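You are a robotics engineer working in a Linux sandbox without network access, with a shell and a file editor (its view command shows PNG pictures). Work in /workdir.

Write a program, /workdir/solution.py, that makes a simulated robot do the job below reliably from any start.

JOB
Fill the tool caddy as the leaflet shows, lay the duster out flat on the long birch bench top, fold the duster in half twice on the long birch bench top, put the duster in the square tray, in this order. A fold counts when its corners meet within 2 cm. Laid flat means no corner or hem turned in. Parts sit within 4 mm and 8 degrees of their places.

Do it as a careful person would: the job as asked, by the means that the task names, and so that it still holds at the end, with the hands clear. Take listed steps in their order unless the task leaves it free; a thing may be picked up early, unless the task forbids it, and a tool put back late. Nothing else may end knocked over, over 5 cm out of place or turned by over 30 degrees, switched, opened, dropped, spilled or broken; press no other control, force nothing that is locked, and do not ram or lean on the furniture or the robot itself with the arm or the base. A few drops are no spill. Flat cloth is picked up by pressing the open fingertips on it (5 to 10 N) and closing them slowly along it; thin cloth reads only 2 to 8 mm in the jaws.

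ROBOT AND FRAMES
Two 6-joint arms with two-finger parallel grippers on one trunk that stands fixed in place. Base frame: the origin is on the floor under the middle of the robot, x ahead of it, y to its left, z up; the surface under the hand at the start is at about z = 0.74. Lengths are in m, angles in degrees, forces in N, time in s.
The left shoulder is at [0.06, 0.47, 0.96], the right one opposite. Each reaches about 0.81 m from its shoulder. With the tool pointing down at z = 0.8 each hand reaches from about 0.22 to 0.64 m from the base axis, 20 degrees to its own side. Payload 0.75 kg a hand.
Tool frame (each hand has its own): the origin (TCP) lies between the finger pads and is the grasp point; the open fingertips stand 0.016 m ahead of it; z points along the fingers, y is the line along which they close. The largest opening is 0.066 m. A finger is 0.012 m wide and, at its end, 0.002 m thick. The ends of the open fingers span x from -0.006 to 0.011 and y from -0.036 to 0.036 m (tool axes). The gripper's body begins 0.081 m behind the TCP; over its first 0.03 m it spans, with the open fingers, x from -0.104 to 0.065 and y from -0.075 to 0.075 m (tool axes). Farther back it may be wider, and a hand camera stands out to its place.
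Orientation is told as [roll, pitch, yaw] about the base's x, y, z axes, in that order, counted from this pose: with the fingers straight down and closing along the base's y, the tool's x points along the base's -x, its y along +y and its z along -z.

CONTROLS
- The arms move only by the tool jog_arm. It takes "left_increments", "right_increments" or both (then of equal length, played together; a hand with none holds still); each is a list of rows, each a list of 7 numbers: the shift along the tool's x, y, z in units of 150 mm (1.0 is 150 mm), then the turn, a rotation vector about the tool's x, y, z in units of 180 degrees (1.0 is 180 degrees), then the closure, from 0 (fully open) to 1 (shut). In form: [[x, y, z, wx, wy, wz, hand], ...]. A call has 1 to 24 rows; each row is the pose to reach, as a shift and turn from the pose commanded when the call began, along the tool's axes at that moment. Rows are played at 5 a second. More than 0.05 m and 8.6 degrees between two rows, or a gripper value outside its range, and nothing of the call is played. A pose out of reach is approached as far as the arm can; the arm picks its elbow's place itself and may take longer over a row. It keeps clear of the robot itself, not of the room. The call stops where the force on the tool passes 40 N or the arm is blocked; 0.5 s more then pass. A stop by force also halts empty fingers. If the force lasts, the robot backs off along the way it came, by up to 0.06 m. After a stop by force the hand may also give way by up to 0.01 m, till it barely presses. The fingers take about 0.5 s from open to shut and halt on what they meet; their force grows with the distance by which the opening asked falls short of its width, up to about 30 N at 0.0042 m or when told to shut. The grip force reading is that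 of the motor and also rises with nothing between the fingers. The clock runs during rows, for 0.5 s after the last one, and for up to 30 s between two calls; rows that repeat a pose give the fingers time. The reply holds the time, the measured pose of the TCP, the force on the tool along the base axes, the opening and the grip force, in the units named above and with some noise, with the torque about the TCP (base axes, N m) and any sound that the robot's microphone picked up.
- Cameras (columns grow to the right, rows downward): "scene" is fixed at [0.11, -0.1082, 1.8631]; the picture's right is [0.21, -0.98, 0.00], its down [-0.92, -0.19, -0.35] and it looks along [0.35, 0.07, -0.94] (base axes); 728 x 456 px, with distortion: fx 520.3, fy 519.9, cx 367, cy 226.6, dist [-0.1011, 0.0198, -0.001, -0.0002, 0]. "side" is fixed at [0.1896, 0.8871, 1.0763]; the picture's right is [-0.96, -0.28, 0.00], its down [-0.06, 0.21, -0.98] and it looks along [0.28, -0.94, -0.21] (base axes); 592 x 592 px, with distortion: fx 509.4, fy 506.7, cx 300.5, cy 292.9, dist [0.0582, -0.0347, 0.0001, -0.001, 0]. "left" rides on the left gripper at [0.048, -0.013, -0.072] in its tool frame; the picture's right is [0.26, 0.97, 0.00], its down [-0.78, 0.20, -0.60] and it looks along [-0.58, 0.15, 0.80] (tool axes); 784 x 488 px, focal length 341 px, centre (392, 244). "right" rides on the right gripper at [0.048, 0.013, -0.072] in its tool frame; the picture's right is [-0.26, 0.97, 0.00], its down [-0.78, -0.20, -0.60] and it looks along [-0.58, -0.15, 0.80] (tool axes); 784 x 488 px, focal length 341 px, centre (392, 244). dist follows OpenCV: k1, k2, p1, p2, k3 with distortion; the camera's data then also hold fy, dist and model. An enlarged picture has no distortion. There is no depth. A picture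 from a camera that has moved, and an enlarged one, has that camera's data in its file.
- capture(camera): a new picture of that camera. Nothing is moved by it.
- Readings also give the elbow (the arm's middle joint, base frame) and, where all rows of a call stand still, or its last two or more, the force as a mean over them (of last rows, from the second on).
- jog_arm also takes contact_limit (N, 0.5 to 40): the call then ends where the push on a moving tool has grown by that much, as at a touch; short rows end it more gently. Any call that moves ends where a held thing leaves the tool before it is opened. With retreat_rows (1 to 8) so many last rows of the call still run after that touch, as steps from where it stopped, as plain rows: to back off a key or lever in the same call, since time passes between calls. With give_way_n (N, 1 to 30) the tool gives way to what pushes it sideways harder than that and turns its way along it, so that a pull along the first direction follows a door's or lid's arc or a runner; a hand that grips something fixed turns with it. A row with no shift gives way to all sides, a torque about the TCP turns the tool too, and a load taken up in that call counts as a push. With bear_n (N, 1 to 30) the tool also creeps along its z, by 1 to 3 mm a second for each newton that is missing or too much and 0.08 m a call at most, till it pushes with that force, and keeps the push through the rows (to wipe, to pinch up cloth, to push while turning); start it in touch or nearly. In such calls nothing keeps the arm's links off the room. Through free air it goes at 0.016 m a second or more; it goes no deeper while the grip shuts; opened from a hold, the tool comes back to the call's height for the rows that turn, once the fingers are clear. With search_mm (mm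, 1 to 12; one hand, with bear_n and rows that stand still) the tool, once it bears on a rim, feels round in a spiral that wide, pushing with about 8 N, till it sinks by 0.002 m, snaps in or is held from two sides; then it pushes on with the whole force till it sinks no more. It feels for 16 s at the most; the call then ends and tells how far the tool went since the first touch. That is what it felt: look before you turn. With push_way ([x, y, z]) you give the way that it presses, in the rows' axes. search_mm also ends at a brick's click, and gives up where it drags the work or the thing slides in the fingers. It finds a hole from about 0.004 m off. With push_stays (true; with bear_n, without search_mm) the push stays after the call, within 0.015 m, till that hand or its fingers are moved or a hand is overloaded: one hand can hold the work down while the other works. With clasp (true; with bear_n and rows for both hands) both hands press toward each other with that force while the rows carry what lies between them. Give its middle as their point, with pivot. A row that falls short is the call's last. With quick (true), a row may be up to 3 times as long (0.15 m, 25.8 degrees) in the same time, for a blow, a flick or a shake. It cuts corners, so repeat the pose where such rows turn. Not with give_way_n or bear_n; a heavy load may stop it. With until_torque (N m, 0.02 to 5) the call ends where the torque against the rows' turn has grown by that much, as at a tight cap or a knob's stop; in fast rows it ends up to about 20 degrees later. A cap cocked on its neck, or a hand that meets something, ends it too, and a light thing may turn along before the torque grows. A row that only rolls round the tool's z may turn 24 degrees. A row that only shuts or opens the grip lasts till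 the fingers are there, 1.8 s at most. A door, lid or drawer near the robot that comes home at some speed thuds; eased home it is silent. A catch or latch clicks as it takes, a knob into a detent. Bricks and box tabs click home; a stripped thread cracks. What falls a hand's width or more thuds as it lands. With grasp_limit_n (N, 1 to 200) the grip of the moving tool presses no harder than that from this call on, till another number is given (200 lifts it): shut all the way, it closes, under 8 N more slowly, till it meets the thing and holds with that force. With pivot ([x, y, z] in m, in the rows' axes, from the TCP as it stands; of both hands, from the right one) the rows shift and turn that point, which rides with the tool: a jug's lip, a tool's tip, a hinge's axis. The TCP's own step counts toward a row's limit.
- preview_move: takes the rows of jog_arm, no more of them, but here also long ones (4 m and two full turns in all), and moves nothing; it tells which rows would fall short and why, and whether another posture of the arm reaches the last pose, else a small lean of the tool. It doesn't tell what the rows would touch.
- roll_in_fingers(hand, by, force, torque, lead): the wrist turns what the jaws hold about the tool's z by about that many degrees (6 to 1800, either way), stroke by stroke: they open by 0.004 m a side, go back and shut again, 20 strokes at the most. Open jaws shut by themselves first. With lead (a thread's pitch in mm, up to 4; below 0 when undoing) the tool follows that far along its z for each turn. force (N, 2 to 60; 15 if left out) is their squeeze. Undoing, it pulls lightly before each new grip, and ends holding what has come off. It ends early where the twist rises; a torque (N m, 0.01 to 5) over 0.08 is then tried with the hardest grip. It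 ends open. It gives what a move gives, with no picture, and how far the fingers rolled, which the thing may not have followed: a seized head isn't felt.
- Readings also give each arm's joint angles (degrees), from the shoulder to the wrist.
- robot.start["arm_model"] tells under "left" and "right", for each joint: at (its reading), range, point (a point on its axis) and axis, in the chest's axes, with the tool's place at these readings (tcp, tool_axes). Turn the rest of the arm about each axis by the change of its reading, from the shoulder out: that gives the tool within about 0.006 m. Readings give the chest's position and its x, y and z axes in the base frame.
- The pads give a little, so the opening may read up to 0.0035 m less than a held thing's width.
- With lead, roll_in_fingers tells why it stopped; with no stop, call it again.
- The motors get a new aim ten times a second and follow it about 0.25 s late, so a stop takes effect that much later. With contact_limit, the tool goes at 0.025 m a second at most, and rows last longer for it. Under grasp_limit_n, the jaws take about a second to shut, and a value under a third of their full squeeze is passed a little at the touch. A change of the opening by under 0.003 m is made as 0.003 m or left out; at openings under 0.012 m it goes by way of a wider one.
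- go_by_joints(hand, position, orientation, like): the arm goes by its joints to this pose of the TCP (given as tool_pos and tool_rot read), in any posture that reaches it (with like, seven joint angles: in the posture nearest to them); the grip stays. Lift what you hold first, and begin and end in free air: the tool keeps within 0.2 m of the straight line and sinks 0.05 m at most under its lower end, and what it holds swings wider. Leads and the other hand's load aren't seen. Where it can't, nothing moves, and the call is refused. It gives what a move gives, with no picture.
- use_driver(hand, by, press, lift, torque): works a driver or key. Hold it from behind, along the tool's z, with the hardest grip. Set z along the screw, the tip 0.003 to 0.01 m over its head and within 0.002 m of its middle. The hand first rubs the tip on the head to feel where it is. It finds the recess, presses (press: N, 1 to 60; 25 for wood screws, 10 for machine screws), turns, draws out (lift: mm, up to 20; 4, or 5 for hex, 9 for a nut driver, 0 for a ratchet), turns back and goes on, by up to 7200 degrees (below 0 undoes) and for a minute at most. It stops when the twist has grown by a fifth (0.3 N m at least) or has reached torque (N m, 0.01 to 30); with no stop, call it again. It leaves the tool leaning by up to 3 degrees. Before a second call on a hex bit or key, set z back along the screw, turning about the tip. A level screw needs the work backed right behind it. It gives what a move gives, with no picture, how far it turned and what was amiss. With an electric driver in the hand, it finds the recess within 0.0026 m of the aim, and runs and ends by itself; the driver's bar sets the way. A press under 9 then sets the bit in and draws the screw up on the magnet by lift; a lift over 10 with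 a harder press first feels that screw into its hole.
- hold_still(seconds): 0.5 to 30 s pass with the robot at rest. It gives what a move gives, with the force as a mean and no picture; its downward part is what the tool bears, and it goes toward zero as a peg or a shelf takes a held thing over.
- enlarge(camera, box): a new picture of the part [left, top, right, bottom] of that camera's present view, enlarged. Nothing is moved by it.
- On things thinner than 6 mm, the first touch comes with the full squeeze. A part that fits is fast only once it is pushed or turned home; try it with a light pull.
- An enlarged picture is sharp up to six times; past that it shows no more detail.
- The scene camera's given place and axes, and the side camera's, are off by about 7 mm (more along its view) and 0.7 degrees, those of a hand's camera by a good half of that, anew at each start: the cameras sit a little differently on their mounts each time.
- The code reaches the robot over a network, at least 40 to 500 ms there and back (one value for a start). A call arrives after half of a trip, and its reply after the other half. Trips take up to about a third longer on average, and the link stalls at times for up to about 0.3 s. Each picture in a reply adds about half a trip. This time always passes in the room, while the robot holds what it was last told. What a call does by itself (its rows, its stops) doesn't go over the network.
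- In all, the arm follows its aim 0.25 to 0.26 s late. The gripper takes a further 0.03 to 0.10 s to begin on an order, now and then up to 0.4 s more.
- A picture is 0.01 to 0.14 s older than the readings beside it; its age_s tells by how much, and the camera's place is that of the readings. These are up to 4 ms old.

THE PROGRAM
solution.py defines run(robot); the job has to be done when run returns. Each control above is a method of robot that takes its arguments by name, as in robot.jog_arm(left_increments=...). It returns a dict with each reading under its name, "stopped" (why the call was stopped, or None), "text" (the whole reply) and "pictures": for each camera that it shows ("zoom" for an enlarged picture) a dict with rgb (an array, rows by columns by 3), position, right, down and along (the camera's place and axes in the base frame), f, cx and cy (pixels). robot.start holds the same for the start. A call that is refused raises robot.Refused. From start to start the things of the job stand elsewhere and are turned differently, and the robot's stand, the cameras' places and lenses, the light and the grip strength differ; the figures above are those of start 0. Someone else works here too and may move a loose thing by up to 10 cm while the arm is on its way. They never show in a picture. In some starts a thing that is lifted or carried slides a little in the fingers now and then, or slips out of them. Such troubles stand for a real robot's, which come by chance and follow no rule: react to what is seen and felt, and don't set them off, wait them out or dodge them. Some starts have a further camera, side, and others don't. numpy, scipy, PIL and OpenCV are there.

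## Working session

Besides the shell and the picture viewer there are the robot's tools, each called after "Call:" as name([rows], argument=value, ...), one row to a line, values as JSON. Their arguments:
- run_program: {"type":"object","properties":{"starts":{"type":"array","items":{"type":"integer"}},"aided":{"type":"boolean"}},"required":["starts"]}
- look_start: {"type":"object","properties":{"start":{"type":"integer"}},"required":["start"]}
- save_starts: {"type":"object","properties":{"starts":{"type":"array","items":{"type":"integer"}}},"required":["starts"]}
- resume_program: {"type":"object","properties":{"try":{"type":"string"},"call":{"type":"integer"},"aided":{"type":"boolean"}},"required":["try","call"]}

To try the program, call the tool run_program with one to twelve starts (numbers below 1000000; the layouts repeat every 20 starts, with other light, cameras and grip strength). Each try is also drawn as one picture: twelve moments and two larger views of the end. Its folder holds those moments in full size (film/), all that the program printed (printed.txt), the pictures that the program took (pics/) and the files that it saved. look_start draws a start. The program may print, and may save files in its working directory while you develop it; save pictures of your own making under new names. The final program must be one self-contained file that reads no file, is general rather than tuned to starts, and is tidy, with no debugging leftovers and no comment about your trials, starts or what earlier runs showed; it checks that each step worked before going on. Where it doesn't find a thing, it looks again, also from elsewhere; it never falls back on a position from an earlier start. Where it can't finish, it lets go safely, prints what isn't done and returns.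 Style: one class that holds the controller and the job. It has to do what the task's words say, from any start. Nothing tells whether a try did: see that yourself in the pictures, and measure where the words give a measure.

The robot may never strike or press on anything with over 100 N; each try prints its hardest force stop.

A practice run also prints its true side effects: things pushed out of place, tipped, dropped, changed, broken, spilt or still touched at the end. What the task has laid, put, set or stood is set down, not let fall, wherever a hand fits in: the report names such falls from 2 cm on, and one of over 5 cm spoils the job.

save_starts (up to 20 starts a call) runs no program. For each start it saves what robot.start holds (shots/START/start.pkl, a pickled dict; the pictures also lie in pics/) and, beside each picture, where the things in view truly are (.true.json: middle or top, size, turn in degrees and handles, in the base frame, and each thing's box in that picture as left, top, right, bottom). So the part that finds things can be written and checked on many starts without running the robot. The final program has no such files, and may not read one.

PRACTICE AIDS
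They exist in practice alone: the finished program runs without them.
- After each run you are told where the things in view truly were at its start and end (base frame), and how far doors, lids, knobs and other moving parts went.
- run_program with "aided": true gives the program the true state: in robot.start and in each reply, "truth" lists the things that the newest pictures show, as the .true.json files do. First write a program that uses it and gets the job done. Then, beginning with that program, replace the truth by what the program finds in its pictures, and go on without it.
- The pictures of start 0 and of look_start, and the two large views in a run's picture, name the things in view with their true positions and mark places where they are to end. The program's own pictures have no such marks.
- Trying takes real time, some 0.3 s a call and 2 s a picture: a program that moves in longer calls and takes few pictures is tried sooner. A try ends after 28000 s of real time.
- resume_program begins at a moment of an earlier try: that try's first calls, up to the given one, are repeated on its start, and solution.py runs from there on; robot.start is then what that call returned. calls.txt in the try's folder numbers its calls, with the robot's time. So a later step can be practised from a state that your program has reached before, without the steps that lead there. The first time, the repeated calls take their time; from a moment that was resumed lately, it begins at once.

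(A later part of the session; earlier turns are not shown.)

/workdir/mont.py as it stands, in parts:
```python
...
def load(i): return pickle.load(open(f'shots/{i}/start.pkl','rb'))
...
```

View /workdir/v/a.png

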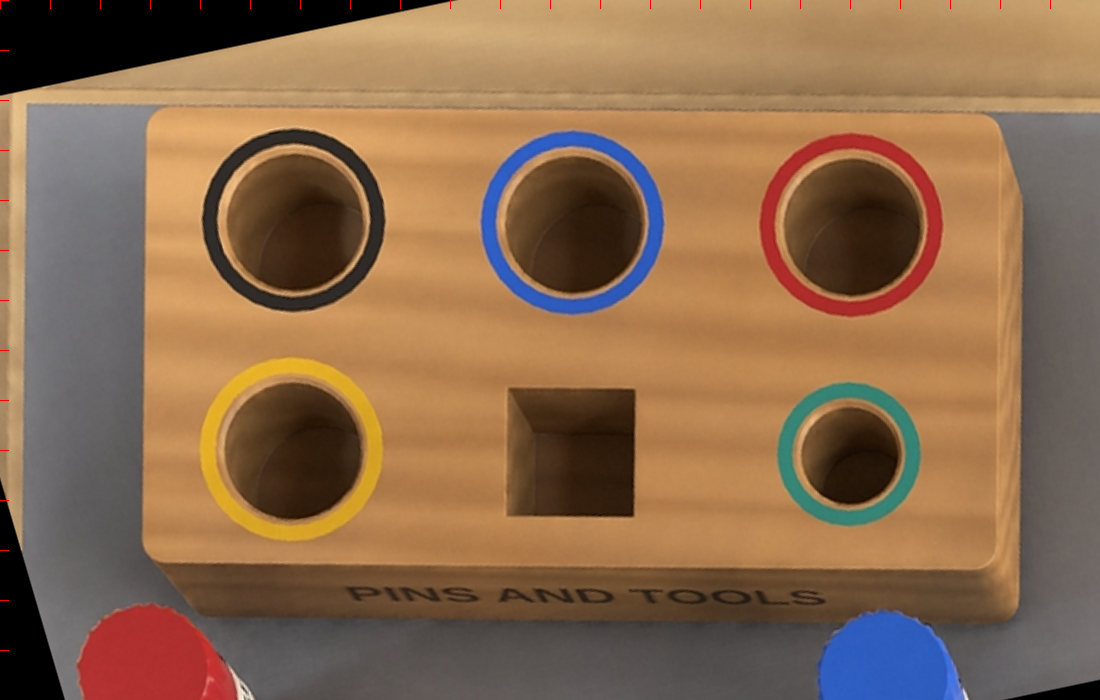

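```bash
cd /workdir; cat > dev/base.py <<'E'
import numpy as np, cv2, time, pickle, os
from scipy.spatial.transform import Rotation as Rot
R0=np.diag([-1.,1,-1])
HANDS=('left','right')
def rv(v): return Rot.from_rotvec(v).as_matrix()
def lg(R): return Rot.from_matrix(R).as_rotvec()
def ori(yaw=0,lean=0,roll=0):
    """lean>0: fingers point outward (along the yaw direction)"""
    return Rot.from_euler('xyz',[roll,-lean,yaw],degrees=True).as_matrix()@R0
class B:
    def __init__(s,robot):
        s.robot=robot; s.st=robot.start; s.log=[]; s.n=0
        s.grip={h:0. for h in HANDS}
        s.truth=robot.start.get('truth')
    def pose(s,h):
        return np.array(s.st[h+'_tool_pos']),Rot.from_euler('xyz',s.st[h+'_tool_rot'],degrees=True).as_matrix()@R0
    def call(s,name,**kw):
        r=getattr(s.robot,name)(**kw); s.n+=1
        if 'left_tool_pos' in r: s.st=r
        if r.get('truth'): s.truth=r['truth']
        s.log.append((name,kw,{k:v for k,v in r.items() if k!='pictures'}))
        return r
    def dump(s): pickle.dump((s.robot.start,s.log),open('log.pkl','wb'))
    def move(s,tg,step=0.04,turn=7,hold=0,**kw):
        """tg: hand->(p,R[,grip])"""
        n=1
        for h,t in tg.items():
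            p,R=s.pose(h)
            n=max(n,int(np.ceil(np.linalg.norm(t[0]-p)/step)),int(np.ceil(np.degrees(np.linalg.norm(lg(R.T@t[1])))/turn)))
        if n+hold>24:
            mid={}
            for h,t in tg.items():
                p,R=s.pose(h); mid[h]=((p+t[0])/2,R@rv(lg(R.T@t[1])/2))
            s.move(mid,step,turn,**kw); return s.move(tg,step,turn,hold,**kw)
        a={}
        for h,t in tg.items():
            p,R=s.pose(h); d=R.T@(t[0]-p)/.15; w=lg(R.T@t[1])/np.pi
            g0=s.grip[h]; g1=t[2] if len(t)>2 else g0; s.grip[h]=g1
            a[h+'_increments']=[[*map(float,d*f),*map(float,w*f),float(g0+(g1-g0)*f)] for f in [min(1,k/n) for k in range(1,n+1+hold)]]
        return s.call('jog_arm',**a,**kw)
    def err(s,h,p,R):
        q,Q=s.pose(h); return np.round((q-p)*1000,1),np.round(np.degrees(lg(Q@R.T)),1)
    def pic(s,c): return s.call('capture',camera=c)['pictures'][c]
    def thing(s,name): return [t for t in s.truth if t['name']==name][0]
E
cat > solution.py <<'E'
import sys; sys.path.insert(0,'/workdir/dev')
from base import *
def run(robot):
    b=B(robot)
    c=np.array(b.thing('tool caddy')['centre']); c[2]=0.783
    rng=np.random.default_rng(1)
    b.move({'right':(np.array([.33,-.35,1.0]),ori())})
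    for h in HANDS:
        if h=='right': b.move({'left':(np.array([.3,.45,1.05]),ori())})
        sg=1 if h=='left' else -1
        for k in range(14 if h=='left' else 8):
            yaw=-sg*rng.uniform(-10,70); lean=rng.uniform(0,35) if h=='left' else rng.uniform(25,40)
            R=ori(yaw,lean,rng.uniform(-10,10))
            look=R@np.array([-.58,.15*sg,.8])
            p=c-look*rng.uniform(.10,.18)-R@np.array([.02,0,0])
            if h=='right': p+=[-.04,-.04,0.]
            p[2]=max(p[2],.88)
            b.move({h:(p,R,1.0)}); e=b.err(h,p,R)
            print(h,k,np.round(p,3),round(yaw),round(lean),*e,b.st[h+'_wrist_force'],b.st['stopped'])
            if k%3==0:
                for j in range(3):
                    b.move({h:(p,R)}); print('    ',*b.err(h,p,R),b.st[h+'_wrist_force'])
            b.pic(h)
    h='right'
    p,R=np.array([.45,-.3,.9]),ori()
    b.move({h:(p,R)})
    for g in (0,.3,.6,1):
        b.move({h:(p,R,g)},hold=3); b.pic(h); print(g,b.st['right_gripper_width'],b.st['right_finger_force'])
    for ax in range(3):
        out=[]; p0=b.pose(h)[0]
        for d in [1]*6+[-1]*8:
            row=[0.]*6+[1.]; row[ax]=d*0.001/.15
            b.call('jog_arm',right_increments=[row]); out.append(np.round((R.T@(b.pose(h)[0]-p0))*1000,1).tolist())
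        print(ax,out)
    b.dump()
E
```

```text
(no output)
```

Call:
run_program(starts=[0,5,7,8], aided=true)

```text
start 0: the program ran to its end; ended at 110 s after 121 calls; force stops 0; side effects: none; picture: runs/003_start0/film.png
truly, at the start (base frame, m): parts tube middle [0.394, 0.044, 0.783], turned 16.0 degrees; parts tube middle [0.456, 0.061, 0.783], turned 40.0 degrees; parts tube middle [0.456, 0.205, 0.783], turned 17.0 degrees; parts tube middle [0.387, 0.169, 0.783], turned -112.0 degrees; gear oil dropper middle [0.342, 0.16, 0.789], turned -168.0 degrees; round pin punch middle [0.43, 0.13, 0.791], turned -90.0 degrees; duster middle [0.494, -0.188, 0.756], its own corners [[0.578, -0.139, 0.741], [0.59, -0.223, 0.748], [0.405, -0.196, 0.741], [0.432, -0.128, 0.741]], 27% lying open; long birch bench top top [0.67, -0.16, 0.74], turned -90.0 degrees; square tray top [0.413, -0.469, 0.744], turned -93.0 degrees; tool caddy middle [0.535, 0.13, 0.766], turned -90.0 degrees; caddy board middle [0.45, 0.13, 0.744], turned -90.0 degrees
truly, at the end (base frame, m): parts tube middle [0.394, 0.044, 0.783], turned 16.0 degrees; parts tube middle [0.456, 0.061, 0.783], turned 40.0 degrees; parts tube middle [0.456, 0.205, 0.783], turned 17.0 degrees; parts tube middle [0.387, 0.169, 0.783], turned -112.0 degrees; gear oil dropper middle [0.342, 0.16, 0.789], turned -168.0 degrees; round pin punch middle [0.43, 0.13, 0.791], turned -90.0 degrees; duster middle [0.494, -0.188, 0.756], its own corners [[0.578, -0.139, 0.741], [0.59, -0.223, 0.748], [0.405, -0.196, 0.741], [0.432, -0.128, 0.741]], 27% lying open; long birch bench top top [0.67, -0.16, 0.74], turned -90.0 degrees; square tray top [0.413, -0.469, 0.744], turned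 -93.0 degrees; square tray middle [0.413, -0.469, 0.752], turned -93.0 degrees; teal t-shirt middle [0.643, -0.661, 0.772], its own corners (two of the hem, then the upper outer ends) [[0.564, -0.665, 0.741], [0.636, -0.657, 0.741], [0.692, -0.759, 0.741], [0.588, -0.584, 0.741]], the middle of its top edge [0.727, -0.683, 0.745], 21% lying open
56 0.208 0.883] -57 18 [-2.   1.1  6.3] [-0.6 -0.5 -0.1] [-7.1, 3.1, 0.1] None
left 12 [0.407 0.101 0.88 ] -2 29 [3.1 3.7 2. ] [ 0.2 -0.  -0.5] [-4.1, 6.6, 2.3] None
     [1.9 1.2 0.2] [ 0.6 -0.   0.4] [-4.4, 7.3, 1.2]
     [ 1.4 -2.3  0.4] [-0.2 -0.2  0.2] [-1.5, 2.1, 1.2]
     [ 0.1 -1.3 -2.3] [-0.3 -0.   0.2] [2.9, -2.4, 0.6]
left 13 [0.457 0.131 0.88 ] -5 28 [-1.5  0.1 -7.5] [0.8 0.7 0. ] [6.6, -7.2, -2.9] None
right 0 [ 0.429 -0.006  0.88 ] 58 38 [ 3.7 -6.4  0.4] [-0.8  0.  -0.1] [-8.0, -6.6, 1.4] None
     [ 1.5  1.1 -0.7] [0.  0.1 0.2] [-5.9, -6.1, 2.7]
     [1.7 3.4 0.2] [ 0.5 -0.3  0. ] [3.3, 2.3, 1.6]
     [-0.6 -0.4 -5.7] [-0.3  0.1  0. ] [7.0, 5.3, -1.7]
right 1 [0.375 0.082 0.88 ] 12 25 [-2.  -1.5  5.8] [-0.1 -0.2  0.5] [-6.3, -16.1, -0.2] None
right 2 [0.402 0.011 0.88 ] 57 29 [ -1.9   1.9 -11.3] [-0.5  0.7 -0.9] [7.4, 11.0, -3.4] None
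right 3 [0.4   0.016 0.88 ] 54 39 [ 3.2 -2.3  0.6] [-0.5 -0.1  0.2] [7.5, 10.0, -3.1] None
     [ 0.7 -0.4  0.4] [ 0.4 -0.4  0.1] [7.5, 10.8, -3.4]
     [-2.  -1.9 -1.4] [-0.2  0.4 -0.5] [0.6, 0.3, -4.3]
     [-1.7 -1.  -0.6] [-0.1  0.1 -0.1] [-0.8, -2.1, -2.9]
right 4 [0.448 0.029 0.88 ] 62 31 [-4.   4.8 13.4] [ 1.  -0.9  0.5] [-9.6, -8.7, 0.2] None
right 5 [ 0.381 -0.006  0.88 ] 44 39 [ 4.8  1.4 -7.8] [-0.5  0.7  0. ] [6.5, 8.3, -3.2] None
right 6 [0.425 0.037 0.88 ] 43 29 [-5.4  0.2  8.6] [ 0.8 -0.5  0.4] [-7.1, -9.0, 0.7] None
     [-0.7  0.8 -0.3] [-0.2 -0.   0.1] [-7.8, -10.6, 0.4]
     [ 0.8 -0.   0. ] [-0.1  0.2 -0. ] [-9.0, -11.3, 0.5]
     [ 1.3 -0.1  0.1] [-0.1  0.2 -0.1] [-5.4, -5.4, 1.4]
right 7 [0.445 0.026 0.88 ] 57 26 [ 0.7  0.1 -0.6] [ 0.2 -0.2 -0.3] [-9.0, -10.4, 0.3] None
0 0.066 0.0
0.3 0.046 0.0
0.6 0.026 0.1
1 0.0 23.7
0 [[0.1, 0.3, -0.1], [0.3, 0.4, -0.1], [1.7, -0.1, 0.0], [2.2, 0.3, -0.2], [3.8, -0.2, 0.2], [4.9, -0.1, 1.2], [5.0, -0.1, 1.2], [5.2, 0.0, 1.2], [5.6, 0.2, 0.7], [5.5, 0.3, 0.6], [4.7, 0.4, -0.3], [4.2, 0.7, -1.1], [1.9, 1.8, -3.8], [1.8, 1.9, -3.9]]
1 [[-0.8, 0.2, -0.5], [-1.3, 0.5, -1.0], [-1.8, 0.7, -0.8], [-1.8, 0.8, -0.8], [-1.4, 1.7, -0.7], [-0.7, 3.2, -0.2], [-1.3, 3.7, -0.7], [-1.4, 3.8, -0.8], [-1.5, 3.8, -0.8], [-1.6, 3.9, -0.8], [-1.7, 3.8, -0.8], [-1.8, 3.7, -0.7], [-2.8, 2.8, -0.5], [-2.9, 1.9, -0.6]]
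2 [[-0.7, -0.5, 0.0], [-0.7, -0.9, 0.3], [-0.7, -1.1, 1.4], [-0.8, -1.1, 1.5], [-0.9, -1.2, 1.4], [-1.6, -0.7, 2.5], [-1.5, -0.8, 2.7], [-0.8, -0.9, 2.5], [-0.3, -1.1, 2.6], [0.1, -1.5, 2.8], [0.8, -1.8, 2.9], [1.3, -2.1, 2.9], [2.1, -2.5, 2.7], [2.4, -2.6, 2.6]]

start 5: the program ran to its end; ended at 105 s after 121 calls; force stops 0; side effects: none; picture: runs/003_start5/film.png
truly, at the start (base frame, m): parts tube middle [0.328, 0.06, 0.783], turned -164.0 degrees; parts tube middle [0.305, 0.149, 0.783], turned 73.0 degrees; parts tube middle [0.403, 0.177, 0.783], turned 77.0 degrees; parts tube middle [0.323, 0.103, 0.783], turned -95.0 degrees; gear oil dropper middle [0.295, 0.21, 0.789], turned -90.0 degrees; round pin punch middle [0.38, 0.13, 0.791], turned -90.0 degrees; duster middle [0.4, -0.104, 0.757], its own corners [[0.481, -0.07, 0.741], [0.482, -0.158, 0.746], [0.344, -0.078, 0.741], [0.351, -0.03, 0.747]], 25% lying open; long birch bench top top [0.62, -0.16, 0.74], turned -90.0 degrees; square tray top [0.387, -0.446, 0.744], turned -87.0 degrees; caddy board middle [0.4, 0.13, 0.744], turned -90.0 degrees; tool caddy middle [0.485, 0.13, 0.766], turned -90.0 degrees; square tray middle [0.387, -0.446, 0.752], turned -87.0 degrees
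truly, at the end (base frame, m): parts tube middle [0.328, 0.06, 0.783], turned -164.0 degrees; parts tube middle [0.305, 0.149, 0.783], turned 73.0 degrees; parts tube middle [0.403, 0.177, 0.783], turned 77.0 degrees; parts tube middle [0.323, 0.103, 0.783], turned -95.0 degrees; gear oil dropper middle [0.295, 0.21, 0.789], turned -90.0 degrees; round pin punch middle [0.38, 0.13, 0.791], turned -90.0 degrees; duster middle [0.4, -0.104, 0.757], its own corners [[0.481, -0.07, 0.741], [0.482, -0.158, 0.746], [0.344, -0.078, 0.741], [0.351, -0.03, 0.747]], 25% lying open; long birch bench top top [0.62, -0.16, 0.74], turned -90.0 degrees; square tray top [0.387, -0.446, 0.744], turned -87.0 degrees; square tray middle [0.387, -0.446, 0.752], turned -87.0 degrees; teal t-shirt middle [0.593, -0.661, 0.772], its own corners (two of the hem, then the upper outer ends) [[0.514, -0.665, 0.741], [0.586, -0.657, 0.741], [0.642, -0.759, 0.741], [0.538, -0.584, 0.741]], the middle of its top edge [0.677, -0.683, 0.745], 21% lying open; caddy leaflet middle [0.82, -0.094, 0.873], turned -87.0 degrees; tool caddy middle [0.485, 0.13, 0.766], turned -90.0 degrees
 11 [0.406 0.208 0.883] -57 18 [-2.4  1.9  2.1] [-0.4  0.2  0.5] [-5.1, 1.4, 0.2] None
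left 12 [0.357 0.101 0.88 ] -2 29 [1.1 3.  1.7] [ 0.  -0.4 -0.7] [-3.4, 7.6, 0.7] None
     [2.  1.5 0.4] [ 0.3 -0.1  0.3] [-3.9, 8.7, 1.5]
     [ 0.4 -1.2 -0.1] [ 0.3 -0.1  0.3] [-3.1, 7.4, 1.1]
     [ 0.8 -3.5 -0.1] [-0.2 -0.2  0. ] [2.4, -3.4, -0.1]
left 13 [0.407 0.131 0.88 ] -5 28 [ 0.8  1.4 -5.3] [0.3 0.4 0.4] [4.6, -7.1, -2.6] None
right 0 [ 0.379 -0.006  0.88 ] 58 38 [ 0.2 -4.8 -1.5] [-0.8  0.  -0.1] [-5.0, -5.8, 2.0] None
     [ 1.8 -0.4  1. ] [-0.  -0.2  0. ] [-3.8, -6.5, 1.7]
     [1.1 1.6 1.6] [ 0.2 -0.2  0.1] [-2.0, -3.3, 2.2]
     [-0.5  1.8  0.2] [ 0.2  0.  -0. ] [-0.2, -0.4, 1.9]
right 1 [0.325 0.082 0.88 ] 12 25 [-2.9 -1.7 -3. ] [-0.2 -0.   0.4] [-4.2, -13.4, 0.0] None
right 2 [0.352 0.011 0.88 ] 57 29 [-1.   1.8 -9.2] [-0.8  0.2 -0.5] [5.5, 10.9, -2.0] None
right 3 [0.35  0.016 0.88 ] 54 39 [ 2.7 -2.3  1.1] [-0.2  0.3 -0.4] [6.1, 9.7, -2.3] None
     [ 1.5 -1.2  1.2] [ 0.  -0.2  0.1] [3.3, 7.5, -2.6]
     [-0.4 -0.5  0.8] [ 0.2 -0.1  0.1] [2.1, 2.9, -3.8]
     [-0.6 -0.4  0.9] [ 0.3 -0.   0. ] [0.1, 0.7, -0.8]
right 4 [0.398 0.029 0.88 ] 62 31 [-2.9  2.4  6. ] [ 0.1 -0.2  0.3] [-6.9, -7.7, 0.3] None
right 5 [ 0.331 -0.006  0.88 ] 44 39 [ 3.3  0.6 -7.3] [-0.6  0.5 -0.2] [5.5, 8.3, -2.8] None
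right 6 [0.375 0.037 0.88 ] 43 29 [-7.  -0.5  9.2] [ 1.  -0.8  0.4] [-5.4, -7.8, 0.2] None
     [-0.2  1.6 -0.2] [-0.   0.3 -0. ] [-6.3, -9.2, -0.4]
     [1.2 2.5 0.2] [0.2 0.2 0. ] [0.0, 0.5, 1.8]
     [ 1.2  0.4 -2.6] [-0.2 -0.   0.2] [2.5, 6.2, 0.7]
right 7 [0.395 0.026 0.88 ] 57 26 [-1.5 -3.5  1.8] [-0.3 -0.  -0.2] [-7.6, -9.7, 0.0] None
0 0.0661 0.1
0.3 0.0461 0.0
0.6 0.0261 0.1
1 0.0 26.0
0 [[0.0, 0.0, -0.1], [-1.0, -0.7, 0.0], [-0.9, -0.9, -0.1], [0.6, -1.0, 0.7], [1.8, -1.1, 0.1], [3.1, -1.4, 0.9], [3.2, -1.4, 0.8], [3.4, -1.5, 0.7], [3.8, -1.6, 0.5], [3.4, -1.4, -0.1], [1.9, -0.7, -1.7], [0.6, -0.3, -3.6], [-0.8, 0.4, -5.2], [-1.0, 0.4, -5.3]]
1 [[-0.1, 0.1, 0.1], [-0.6, 0.3, -0.4], [-1.3, 0.8, -0.2], [-1.3, 0.8, -0.4], [-1.4, 1.8, -0.7], [-1.4, 2.6, -0.2], [-1.5, 2.7, -0.3], [-1.6, 2.8, -0.3], [-1.6, 2.9, -0.3], [-1.8, 3.0, -0.3], [-2.1, 3.3, -0.4], [-2.3, 2.9, -0.3], [-3.2, 1.7, -0.3], [-3.3, 1.2, -0.2]]
2 [[0.2, -0.2, 0.1], [0.1, 0.0, 0.8], [-0.3, 0.1, 1.1], [-0.4, 0.0, 1.3], [-0.9, 0.2, 1.4], [-0.7, -0.5, 2.1], [-0.7, -0.6, 2.2], [0.1, -0.9, 2.3], [0.4, -1.1, 2.4], [1.0, -1.2, 2.7], [1.3, -1.5, 2.7], [1.5, -1.9, 2.6], [2.5, -2.1, 2.4], [2.8, -2.3, 2.3]]

start 7: the program ran to its end; ended at 109 s after 121 calls; force stops 0; side effects: none; picture: runs/003_start7/film.png
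truly, at the start (base frame, m): parts tube middle [0.443, 0.181, 0.783], turned -153.0 degrees; parts tube middle [0.352, 0.246, 0.783], turned -158.0 degrees; parts tube middle [0.395, 0.219, 0.783], turned -91.0 degrees; parts tube middle [0.331, 0.319, 0.783], turned -7.0 degrees; gear oil dropper middle [0.426, 0.307, 0.789], turned 170.0 degrees; round pin punch middle [0.43, 0.23, 0.791], turned -90.0 degrees; duster middle [0.395, -0.046, 0.755], its own corners [[0.454, 0.007, 0.741], [0.491, -0.063, 0.749], [0.304, -0.065, 0.741], [0.346, 0.037, 0.741]], 27% lying open; long birch bench top top [0.67, -0.06, 0.74], turned -90.0 degrees; square tray top [0.403, -0.341, 0.744], turned -84.0 degrees; caddy board middle [0.45, 0.23, 0.744], turned -90.0 degrees; tool caddy middle [0.535, 0.23, 0.766], turned -90.0 degrees; square tray middle [0.403, -0.341, 0.752], turned -84.0 degrees
truly, at the end (base frame, m): parts tube middle [0.443, 0.181, 0.783], turned -153.0 degrees; parts tube middle [0.352, 0.246, 0.783], turned -158.0 degrees; parts tube middle [0.395, 0.219, 0.783], turned -91.0 degrees; parts tube middle [0.331, 0.319, 0.783], turned -7.0 degrees; gear oil dropper middle [0.426, 0.307, 0.789], turned 170.0 degrees; round pin punch middle [0.43, 0.23, 0.791], turned -90.0 degrees; duster middle [0.395, -0.046, 0.755], its own corners [[0.454, 0.007, 0.741], [0.491, -0.063, 0.749], [0.304, -0.065, 0.741], [0.346, 0.037, 0.741]], 27% lying open; long birch bench top top [0.67, -0.06, 0.74], turned -90.0 degrees; square tray top [0.403, -0.341, 0.744], turned -84.0 degrees; square tray middle [0.403, -0.341, 0.752], turned -84.0 degrees; teal t-shirt middle [0.643, -0.561, 0.772], its own corners (two of the hem, then the upper outer ends) [[0.564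, -0.565, 0.741], [0.636, -0.557, 0.741], [0.692, -0.659, 0.741], [0.588, -0.484, 0.741]], the middle of its top edge [0.727, -0.583, 0.745], 21% lying open; caddy board middle [0.45, 0.23, 0.744], turned -90.0 degrees; tool caddy middle [0.535, 0.23, 0.766], turned -90.0 degrees
 0.883] -57 18 [-3.8 -0.5  4.7] [-0.7 -0.4  0.5] [-7.6, 0.3, 0.2] None
left 12 [0.407 0.201 0.88 ] -2 29 [ 2.6  5.8 -0.3] [ 0.7 -0.1 -0.4] [-4.7, 4.7, 1.8] None
     [1.2 1.7 0.5] [ 0.3 -0.1 -0. ] [-3.2, 5.4, 1.0]
     [ 0.5 -0.5 -0.5] [ 0.1 -0.1  0.1] [-4.9, 5.5, 1.1]
     [-1.6 -1.7 -1.5] [-0.3  0.5  0.4] [-4.3, 2.8, -0.4]
left 13 [0.457 0.231 0.88 ] -5 28 [ 1.7 -2.7 -3.7] [ 0.3  0.2 -0.2] [6.8, -4.4, -2.5] None
right 0 [0.429 0.094 0.88 ] 58 38 [ 0.7 -6.4 -5.4] [-1.3  0.2 -0.2] [-7.7, -11.1, 0.2] None
     [0.7 0.4 0.3] [ 0.2 -0.2  0. ] [-8.9, -11.1, 1.0]
     [1.  0.9 1.2] [ 0.3 -0.3  0. ] [-2.9, -3.7, 1.8]
     [-0.5  0.1  0.2] [-0.2  0.2  0.2] [-7.7, -10.2, 1.0]
right 1 [0.375 0.182 0.88 ] 12 25 [ 22.6 -40.9  -1.5] [ 5.  -3.9 24.2] [-2.4, -5.8, 1.9] None
right 2 [0.402 0.111 0.88 ] 57 29 [ -1.8   0.1 -14.1] [-0.4  0.7 -0.7] [10.0, 19.8, -1.6] None
right 3 [0.4   0.116 0.88 ] 54 39 [ 3.1 -2.1  0.5] [-0.7 -0.2  0.1] [9.6, 16.9, -2.6] None
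     [ 1.1 -0.9 -0.2] [ 0.1 -0.4  0.1] [8.2, 17.0, -2.3]
     [-0.9 -2.  -1.3] [-0.2  0.3 -0.2] [-0.4, -2.0, -3.7]
     [-0.7  0.2  2.3] [ 0.2  0.  -0.2] [-2.9, -5.1, -3.1]
right 4 [0.448 0.129 0.88 ] 62 31 [-10.6   0.9  12.8] [ 1.7 -2.4 -2.7] [-5.5, -7.3, 1.1] None
right 5 [0.381 0.094 0.88 ] 44 39 [ 0.6  3.1 -8.8] [-0.4 -0.1  0.9] [6.9, 11.3, -2.6] None
right 6 [0.425 0.137 0.88 ] 43 29 [-7.8 -6.3 11.5] [ 1.8 -1.2 -0.1] [-6.9, -11.9, 0.0] None
     [-8.1 -6.7  8.7] [ 1.5 -1.  -0.2] [-7.2, -10.9, 0.9]
     [-7.7 -6.1  7.7] [ 1.5 -1.  -0.1] [-5.5, -9.6, 0.1]
     [-7.8 -6.6  7.6] [ 1.4 -0.8 -0.1] [-6.4, -9.4, 1.0]
right 7 [0.445 0.126 0.88 ] 57 26 [-27.    3.4   1.2] [  2.6  -2.8 -13.4] [-2.0, -2.0, -0.9] None
0 0.066 0.1
0.3 0.0461 0.1
0.6 0.026 0.1
1 0.0 25.4
0 [[0.1, 0.1, 0.0], [0.5, 0.9, 0.0], [2.1, 0.5, 1.0], [2.5, 0.8, 1.2], [4.3, 0.9, 1.9], [5.2, 0.8, 1.4], [5.4, 0.8, 1.4], [5.4, 0.8, 1.3], [5.4, 0.8, 1.2], [5.5, 0.8, 1.1], [4.3, 1.2, 0.0], [3.4, 1.6, -1.2], [2.4, 2.1, -2.1], [1.4, 2.5, -2.6]]
1 [[-0.2, 0.1, -0.5], [-1.0, 0.4, -0.2], [-1.3, 0.6, -0.7], [-1.4, 0.7, -0.7], [-1.7, 1.0, 0.2], [-1.2, 2.1, -0.1], [-1.3, 2.2, -0.2], [-1.4, 2.2, -0.2], [-1.5, 2.2, -0.2], [-1.5, 2.2, -0.2], [-1.5, 2.2, -0.2], [-2.0, 1.6, 0.0], [-2.1, 1.4, 0.0], [-2.5, 0.1, 0.1]]
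2 [[-0.2, -0.3, 0.5], [-0.4, -0.3, 0.5], [-0.6, -0.2, 0.9], [-1.1, 0.0, 1.3], [-1.1, 0.0, 1.5], [-1.6, 0.2, 1.6], [-1.5, -0.2, 1.8], [-1.3, -0.3, 1.9], [-0.7, -0.5, 1.8], [-0.1, -1.1, 1.9], [0.3, -1.2, 2.0], [0.6, -1.4, 2.0], [1.5, -1.8, 2.0], [1.9, -2.0, 1.9]]

start 8: the program ran to its end; ended at 141 s after 121 calls; force stops 0; side effects: none; picture: runs/003_start8/film.png
truly, at the start (base frame, m): parts tube middle [0.401, -0.006, 0.783], turned 46.0 degrees; parts tube middle [0.343, -0.087, 0.753], turned 0.0 degrees; parts tube middle [0.346, 0.003, 0.783], turned -117.0 degrees; parts tube middle [0.382, 0.097, 0.783], turned 54.0 degrees; gear oil dropper middle [0.375, 0.147, 0.789], turned 102.0 degrees; round pin punch middle [0.43, 0.08, 0.791], turned -90.0 degrees; duster middle [0.524, -0.227, 0.756], its own corners [[0.589, -0.19, 0.741], [0.619, -0.264, 0.745], [0.446, -0.213, 0.741], [0.498, -0.139, 0.741]], 25% lying open; long birch bench top top [0.67, -0.21, 0.74], turned -90.0 degrees; square tray top [0.413, -0.492, 0.744], turned -94.0 degrees; caddy board middle [0.45, 0.08, 0.744], turned -90.0 degrees; tool caddy middle [0.535, 0.08, 0.766], turned -90.0 degrees
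truly, at the end (base frame, m): parts tube middle [0.401, -0.006, 0.783], turned 46.0 degrees; parts tube middle [0.343, -0.087, 0.753], turned 0.0 degrees; parts tube middle [0.346, 0.003, 0.783], turned -117.0 degrees; parts tube middle [0.382, 0.097, 0.783], turned 54.0 degrees; gear oil dropper middle [0.375, 0.147, 0.789], turned 102.0 degrees; round pin punch middle [0.43, 0.08, 0.791], turned -90.0 degrees; duster middle [0.524, -0.227, 0.756], its own corners [[0.589, -0.19, 0.741], [0.619, -0.264, 0.745], [0.446, -0.213, 0.741], [0.498, -0.139, 0.741]], 25% lying open; long birch bench top top [0.67, -0.21, 0.74], turned -90.0 degrees; square tray top [0.413, -0.492, 0.744], turned -94.0 degrees; square tray middle [0.413, -0.492, 0.752], turned -94.0 degrees; caddy board middle [0.45, 0.08, 0.744], turned -90.0 degrees; tool caddy middle [0.535, 0.08, 0.766], turned -90.0 degrees
.883] -57 18 [-0.9  1.3  8.2] [-1.  -0.5 -0.2] [-7.1, 4.9, 0.7] None
left 12 [0.407 0.051 0.88 ] -2 29 [ 1.9  1.5 -2.5] [ 0.4  0.2 -0.4] [-3.9, 8.2, 0.8] None
     [ 1.7  0.7 -0.8] [0.5 0.1 0.4] [-3.4, 5.3, 1.0]
     [ 1.3 -1.2 -0.7] [ 0.  -0.   0.2] [1.6, -3.0, 1.3]
     [-0.5  0.2 -3.2] [0.4 0.2 0. ] [5.3, -7.6, -0.6]
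left 13 [0.457 0.081 0.88 ] -5 28 [-0.8  2.5 -4.2] [-0.  -0.1  0.6] [5.9, -8.7, -2.1] None
right 0 [ 0.429 -0.056  0.88 ] 58 38 [ 1.4 -7.9 -3. ] [-0.8  0.3 -0.1] [-6.2, -5.5, 2.2] None
     [-0.5  1.4 -0.1] [-0.2 -0.1 -0.1] [-7.5, -6.9, 1.0]
     [-0.8  2.6  0.6] [ 0.2 -0.  -0.1] [-4.3, -2.8, 2.5]
     [-1.   3.3  1.2] [ 0.3 -0.2  0.3] [-3.5, -2.1, 1.9]
right 1 [0.375 0.032 0.88 ] 12 25 [ 3.2 -5.4 -3.5] [-0.5 -0.1  0.1] [-6.0, -12.1, -0.2] None
right 2 [ 0.402 -0.039  0.88 ] 57 29 [-1.3  4.9 -7.3] [-0.5  0.4 -0.6] [6.5, 9.4, -2.9] None
right 3 [ 0.4   -0.034  0.88 ] 54 39 [ 4.5 -4.4  0.4] [ 0.   0.3 -0.1] [6.7, 8.4, -3.3] None
     [-1.1  0.9  1.5] [ 0.1 -0.4  0.3] [6.6, 7.2, -1.5]
     [-2.3  0.4  0.6] [0.1 0.  0.3] [2.1, 2.2, -2.0]
     [-1.8 -0.1  0.8] [-0.   0.   0.1] [0.4, -1.2, -2.1]
right 4 [ 0.448 -0.021  0.88 ] 62 31 [-2.6 -0.5  4.5] [ 0.6 -0.1 -0.1] [-8.6, -7.8, 0.8] None
right 5 [ 0.381 -0.056  0.88 ] 44 39 [ 6.   1.5 -5.6] [-0.5  0.3 -0.3] [6.6, 6.5, -2.7] None
right 6 [ 0.425 -0.013  0.88 ] 43 29 [-5.4 -1.1  6.8] [ 0.4 -0.6  0.8] [-8.0, -8.2, 0.4] None
     [-0.7  0.3  0.4] [-0.1  0.  -0.1] [-7.4, -9.5, 0.5]
     [-0.3  0.5  0.3] [-0.1  0.  -0.2] [-8.1, -9.1, -0.3]
     [ 0.7 -0.2  0. ] [-0.1  0.  -0.3] [-6.2, -6.7, 0.9]
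right 7 [ 0.445 -0.024  0.88 ] 57 26 [ 0.3 -0.4 -1.4] [ 0.3  0.3 -0.3] [-8.6, -7.9, 0.6] None
0 0.0658 0.0
0.3 0.0458 0.1
0.6 0.0268 0.1
1 0.0 25.7
0 [[-0.1, 0.0, 0.0], [-0.1, -0.1, 0.1], [0.8, -0.8, 1.5], [1.0, -0.9, 1.6], [2.1, -1.2, 2.2], [3.7, -1.8, 2.5], [4.0, -1.9, 2.5], [4.0, -1.8, 2.4], [4.2, -1.9, 2.2], [4.1, -1.9, 1.5], [3.1, -1.5, 0.6], [2.4, -1.3, -0.5], [1.5, -0.8, -1.7], [0.4, -0.5, -3.0]]
1 [[-0.5, 0.2, -0.4], [-1.1, 0.5, 0.4], [-2.0, 1.2, -0.2], [-2.1, 1.3, 0.1], [-2.3, 1.3, 0.1], [-2.2, 1.6, 0.6], [-2.4, 1.8, 0.5], [-2.5, 1.9, 0.4], [-2.6, 2.0, 0.4], [-2.7, 2.1, 0.4], [-2.6, 2.3, 0.3], [-2.6, 2.2, 0.3], [-2.9, 1.8, 0.6], [-3.8, 0.8, 0.6]]
2 [[-0.1, -0.1, 0.1], [-0.4, 0.0, 0.1], [-0.7, 0.0, 0.2], [-0.7, -0.1, 0.4], [-0.9, 0.0, 1.3], [-1.1, 0.0, 1.7], [-0.8, -0.1, 1.9], [-0.7, -0.2, 2.0], [-0.3, -0.5, 2.2], [0.4, -0.8, 2.3], [1.1, -1.3, 2.3], [1.7, -1.6, 2.2], [2.2, -1.9, 2.2], [3.3, -2.3, 2.1]]
```

```bash
cd /workdir; cat > dev/kin.py <<'E'
import numpy as np
from scipy.spatial.transform import Rotation as Rot
def rv(v): return Rot.from_rotvec(v).as_matrix()
def lg(R): return Rot.from_matrix(R).as_rotvec()
R0=np.diag([-1.,1,-1])
J6=[0,1,3,4,5,6]
class Kin:
    def __init__(s,start,h):
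        m=start['arm_model'][h]; c=np.array([0,0,0.96])
        s.at=np.radians(m['at'])[J6]; s.pt=np.array(m['point'])[J6]+c
        s.ax=np.array(m['axis'])[J6]; s.ax/=np.linalg.norm(s.ax,axis=1)[:,None]
        s.tcp=np.array(m['tcp'])+c; s.R=Rot.from_matrix(np.array(m['tool_axes']).T).as_matrix()
        s.rng=np.radians(m['range'])[J6]
    def fk(s,q):
        R=np.eye(3); t=np.zeros(3); A=[];P=[]
        for j in range(6):
            A.append(R@s.ax[j]); P.append(R@s.pt[j]+t)
            r=rv(s.ax[j]*(q[j]-s.at[j])); t=t+R@(s.pt[j]-r@s.pt[j]); R=R@r
        p=R@s.tcp+t; A=np.array(A); P=np.array(P)
        return p,R@s.R,np.vstack([np.cross(A,p-P).T,A.T])
    def ik(s,p,R,q):
        q=q.copy()
        for i in range(40):
            a,B,J=s.fk(q); e=np.r_[p-a,lg(R@B.T)]
            if np.abs(e).max()<1e-6: break
            d=np.linalg.solve(J.T@J+1e-6*np.eye(6),J.T@e); q+=d*min(1,.3/np.abs(d).max())
        return q
def pose(st,h): return np.array(st[h+'_tool_pos']),Rot.from_euler('xyz',st[h+'_tool_rot'],degrees=True).as_matrix()@R0
def qq(st,h): return np.radians(st[h+'_joint angles'])[J6]
E
cat > an1.py <<'E'
import sys; sys.path.insert(0,'/workdir/dev')
from kin import *; import pickle
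np.set_printoptions(precision=2,suppress=True,linewidth=200)
st,log=pickle.load(open('runs/003_start0/log.pkl','rb'))
h='left'; K=Kin(st,h)
for hyp in 'AB':
    pc,Rc=pose(st,h); Rc=R0.copy(); prev=st; res=[]
    for name,kw,r in log:
        if name!='jog_arm': continue
        if h+'_increments' in kw:
            row=np.array(kw[h+'_increments'][-1]); Rm=pose(prev,h)[1]
            if hyp=='A': pc=pc+Rc@row[:3]*.15; Rc=Rc@rv(row[3:6]*np.pi)
            else: pc=pc+Rm@row[:3]*.15; Rc=rv(Rm@row[3:6]*np.pi)@Rc
            p,R=pose(r,h); q=qq(r,h); a,B,J=K.fk(q)
            q1=K.ik(p,R,q); qc=K.ik(pc,Rc,q)
            tau=J.T@np.r_[r[h+'_wrist_force'],r[h+'_moment']]
            res.append(np.r_[np.degrees(qc-q1),tau,(a-p)*1000,np.degrees(q1-qq(prev,h))])
        prev=r
    res=np.array(res); print(hyp,res[:,:6].std(0),[round(np.corrcoef(res[:,j],res[:,6+j])[0,1],2) for j in range(6)])
    if hyp=='A': print(res)
E
python3 an1.py
```

```text
A [0.34 0.72 0.54 1.17 0.43 1.35] [np.float64(-0.43), np.float64(-0.61), np.float64(-0.84), np.float64(0.34), np.float64(0.57), np.float64(-0.49)]
[[  0.48   1.21   0.42   2.49  -2.32  -2.35   0.12  -1.7   -1.75   0.09  -0.61   0.03  -0.37   0.    -0.37  14.56  -0.81  39.65  15.45 -74.08 -31.78]
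 [  0.48   1.03   0.4    3.26  -1.94  -3.2   -0.15  -1.76  -1.56   0.02  -0.47  -0.01  -0.2   -0.29   0.14   0.43   1.12   0.3    0.62  -1.    -0.29]
 [  0.35   0.79   0.35   2.97  -1.89  -3.16  -0.23  -0.76  -0.32   0.01  -0.12   0.03  -0.04  -0.24   0.26   0.05   0.03   0.11   0.97   0.31  -0.77]
 [  0.14   0.52   0.25   2.15  -1.65  -2.14   0.47  -0.96  -0.63   0.1   -0.04   0.03  -0.23   0.4    0.09   0.04   0.06   0.06   0.69  -0.19  -1.13]
 [  0.25   0.6   -1.29  -0.33  -0.23   0.73  -0.71   0.52   2.56   0.05   1.75  -0.04  -0.27  -0.13  -0.34  10.4   22.47 -42.51 -32.59  44.8   51.77]
 [ -0.42   0.21  -0.7    0.26  -0.62  -0.22  -0.09   0.98   3.23   0.08   2.25   0.06   0.1    0.17   0.05  -5.1    5.69 -14.88   9.76  17.16 -30.09]
 [  0.38  -1.15   0.66  -1.15  -1.69   1.36  -0.39   0.96  -1.98  -0.25  -1.27  -0.05  -0.09   0.32   0.08   1.9  -16.66  37.56 -10.95 -44.95  29.75]
 [  0.48  -1.22   0.73  -1.16  -1.45   1.4   -0.38   0.42  -2.27  -0.3   -1.28  -0.08   0.08  -0.42   0.44   0.76  -1.39   1.06  -1.34  -0.92   1.49]
 [  0.41  -1.03   0.45  -0.75  -1.24   0.83   0.02   0.75  -1.91  -0.14  -1.16  -0.02   0.09   0.22   0.25   0.12  -0.25   0.37  -0.16   0.     0.42]
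 [  0.32  -0.82   0.2   -0.58  -1.23   0.43   0.08   1.2   -1.05   0.01  -0.95   0.06   0.35   0.3    0.12   0.05   0.03  -0.05   0.29   0.2   -0.27]
 [ -0.39   0.13  -0.34   0.22  -1.13   0.37  -0.18   0.78   2.9   -0.09   1.8   -0.13   0.01  -0.24   0.44  -1.35  10.54 -22.49  11.81  22.32   2.64]
 [ -0.29  -1.72   1.12   0.32  -1.52  -0.53  -0.12   0.61  -2.58   0.06  -2.02   0.1   -0.18  -0.06  -0.2   -9.3   -6.63   7.41  10.16   5.66 -60.63]
 [ -0.37  -0.35   0.71   1.66  -1.15  -1.78   0.27  -0.76  -1.34   0.22  -0.5    0.03   0.04   0.04  -0.01  -7.99  -0.98   7.86  19.84 -17.13 -39.04]
 [ -0.31   0.18   0.32   0.72  -0.94  -0.57   0.19  -1.14  -0.29   0.1    0.11   0.02  -0.26  -0.06  -0.15  -0.02   0.59   0.2    1.03  -0.15  -1.28]
 [ -0.23   0.31  -0.1    0.26  -1.1   -0.28   0.44  -0.71   0.88  -0.03   0.8   -0.06  -0.2   -0.27  -0.14  -0.06   0.35   0.08  -0.48   0.3    0.95]
 [ -0.16   0.15  -0.24   0.4   -1.38  -0.44   0.76   0.42   2.7   -0.15   1.55  -0.05  -0.05  -0.3    0.35  -0.05   0.24  -0.2   -0.45   0.02   0.28]
 [  0.23   0.07  -0.18  -1.11  -0.93   1.66  -0.88   0.43   2.63   0.26   1.53  -0.08  -0.07   0.09   0.38  24.79   4.16  -3.85 -63.24   0.5  130.05]
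 [ -0.49  -0.74   0.7    0.73  -1.7   -0.93   0.27   0.88  -1.49   0.05  -0.88   0.03   0.24  -0.51   0.65 -10.92 -14.36  21.53  34.28 -17.62 -69.27]
 [  0.06  -0.05  -0.43   0.22  -0.98   0.28  -1.01   0.21   2.6   -0.06   1.95  -0.04   0.07  -0.19   0.62   6.12  21.59 -40.14 -11.48  34.4   55.01]
 [  0.15   0.02  -0.28   0.11  -1.07   0.23  -0.69   0.57   2.85  -0.     1.99  -0.07  -0.44   0.24  -0.84   0.28   1.28  -1.72   0.41   0.74   0.18]
 [  0.22  -0.26   0.44  -0.12  -1.46   0.16  -0.94  -0.62   0.92  -0.29   1.09  -0.06  -0.07   0.22  -0.08   0.01   0.32  -0.65   0.12   0.31  -0.1 ]
 [  0.24  -0.52   0.55  -0.18  -1.2    0.03   0.39  -0.89  -1.47   0.1   -0.76   0.14   0.39   0.5   -0.09   0.05   0.01   0.56  -0.15  -0.66  -0.02]
 [ -0.34  -1.03   0.55   1.02  -1.37  -1.31   0.72   0.65  -2.17   0.13  -1.21   0.01  -0.19  -0.25   0.14  -9.11 -17.28  33.91  17.33 -34.72 -64.85]
 [ -0.26   0.17  -0.23   0.49  -0.96  -0.8    0.58   0.49   2.55  -0.01   1.46   0.03   0.17   0.09   0.11  -7.17   0.11  -7.    10.57  19.82 -29.49]
 [  0.31   0.47  -0.39  -0.95  -0.67   1.67  -0.75  -0.5    1.8    0.13   1.43  -0.06  -0.22   0.03   0.29  25.76   8.26  -8.96 -44.43   7.1  107.25]
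 [  0.42   0.15   0.16  -0.82  -1.48   1.66  -0.86   0.13   2.39   0.1    1.64  -0.1   -0.03   0.3   -0.16   0.43   0.84  -0.99  -0.12   1.07   0.93]
 [  0.36  -0.19   0.78  -0.73  -1.64   1.45  -0.13  -0.23   0.61  -0.06   0.6   -0.12  -0.23   0.22  -0.18   0.21   0.05  -0.12  -0.01  -0.61   0.27]
 [  0.33  -0.47   0.79  -0.69  -1.23   0.99  -0.26  -0.52  -1.26  -0.31  -0.54  -0.01  -0.05  -0.15  -0.04  -0.03  -0.01   0.49   0.06  -0.48   0.3 ]
 [  0.08  -1.34   1.03  -0.41  -1.92   0.56   0.54   0.66  -2.27  -0.09  -1.52   0.04  -0.39   0.18   0.05 -11.02  -2.45   4.94  10.8  -15.65 -20.66]
 [ -0.72  -0.76   0.36   0.12  -0.95  -0.66   0.02   0.92   0.9    0.09  -0.17   0.06   0.19  -0.18  -0.49 -42.24 -48.06  19.66  23.8   51.08 -51.37]]
B [0.5  0.77 0.83 2.49 1.11 2.76] [np.float64(-0.58), np.float64(-0.65), np.float64(-0.43), np.float64(0.28), np.float64(0.1), np.float64(-0.37)]
```

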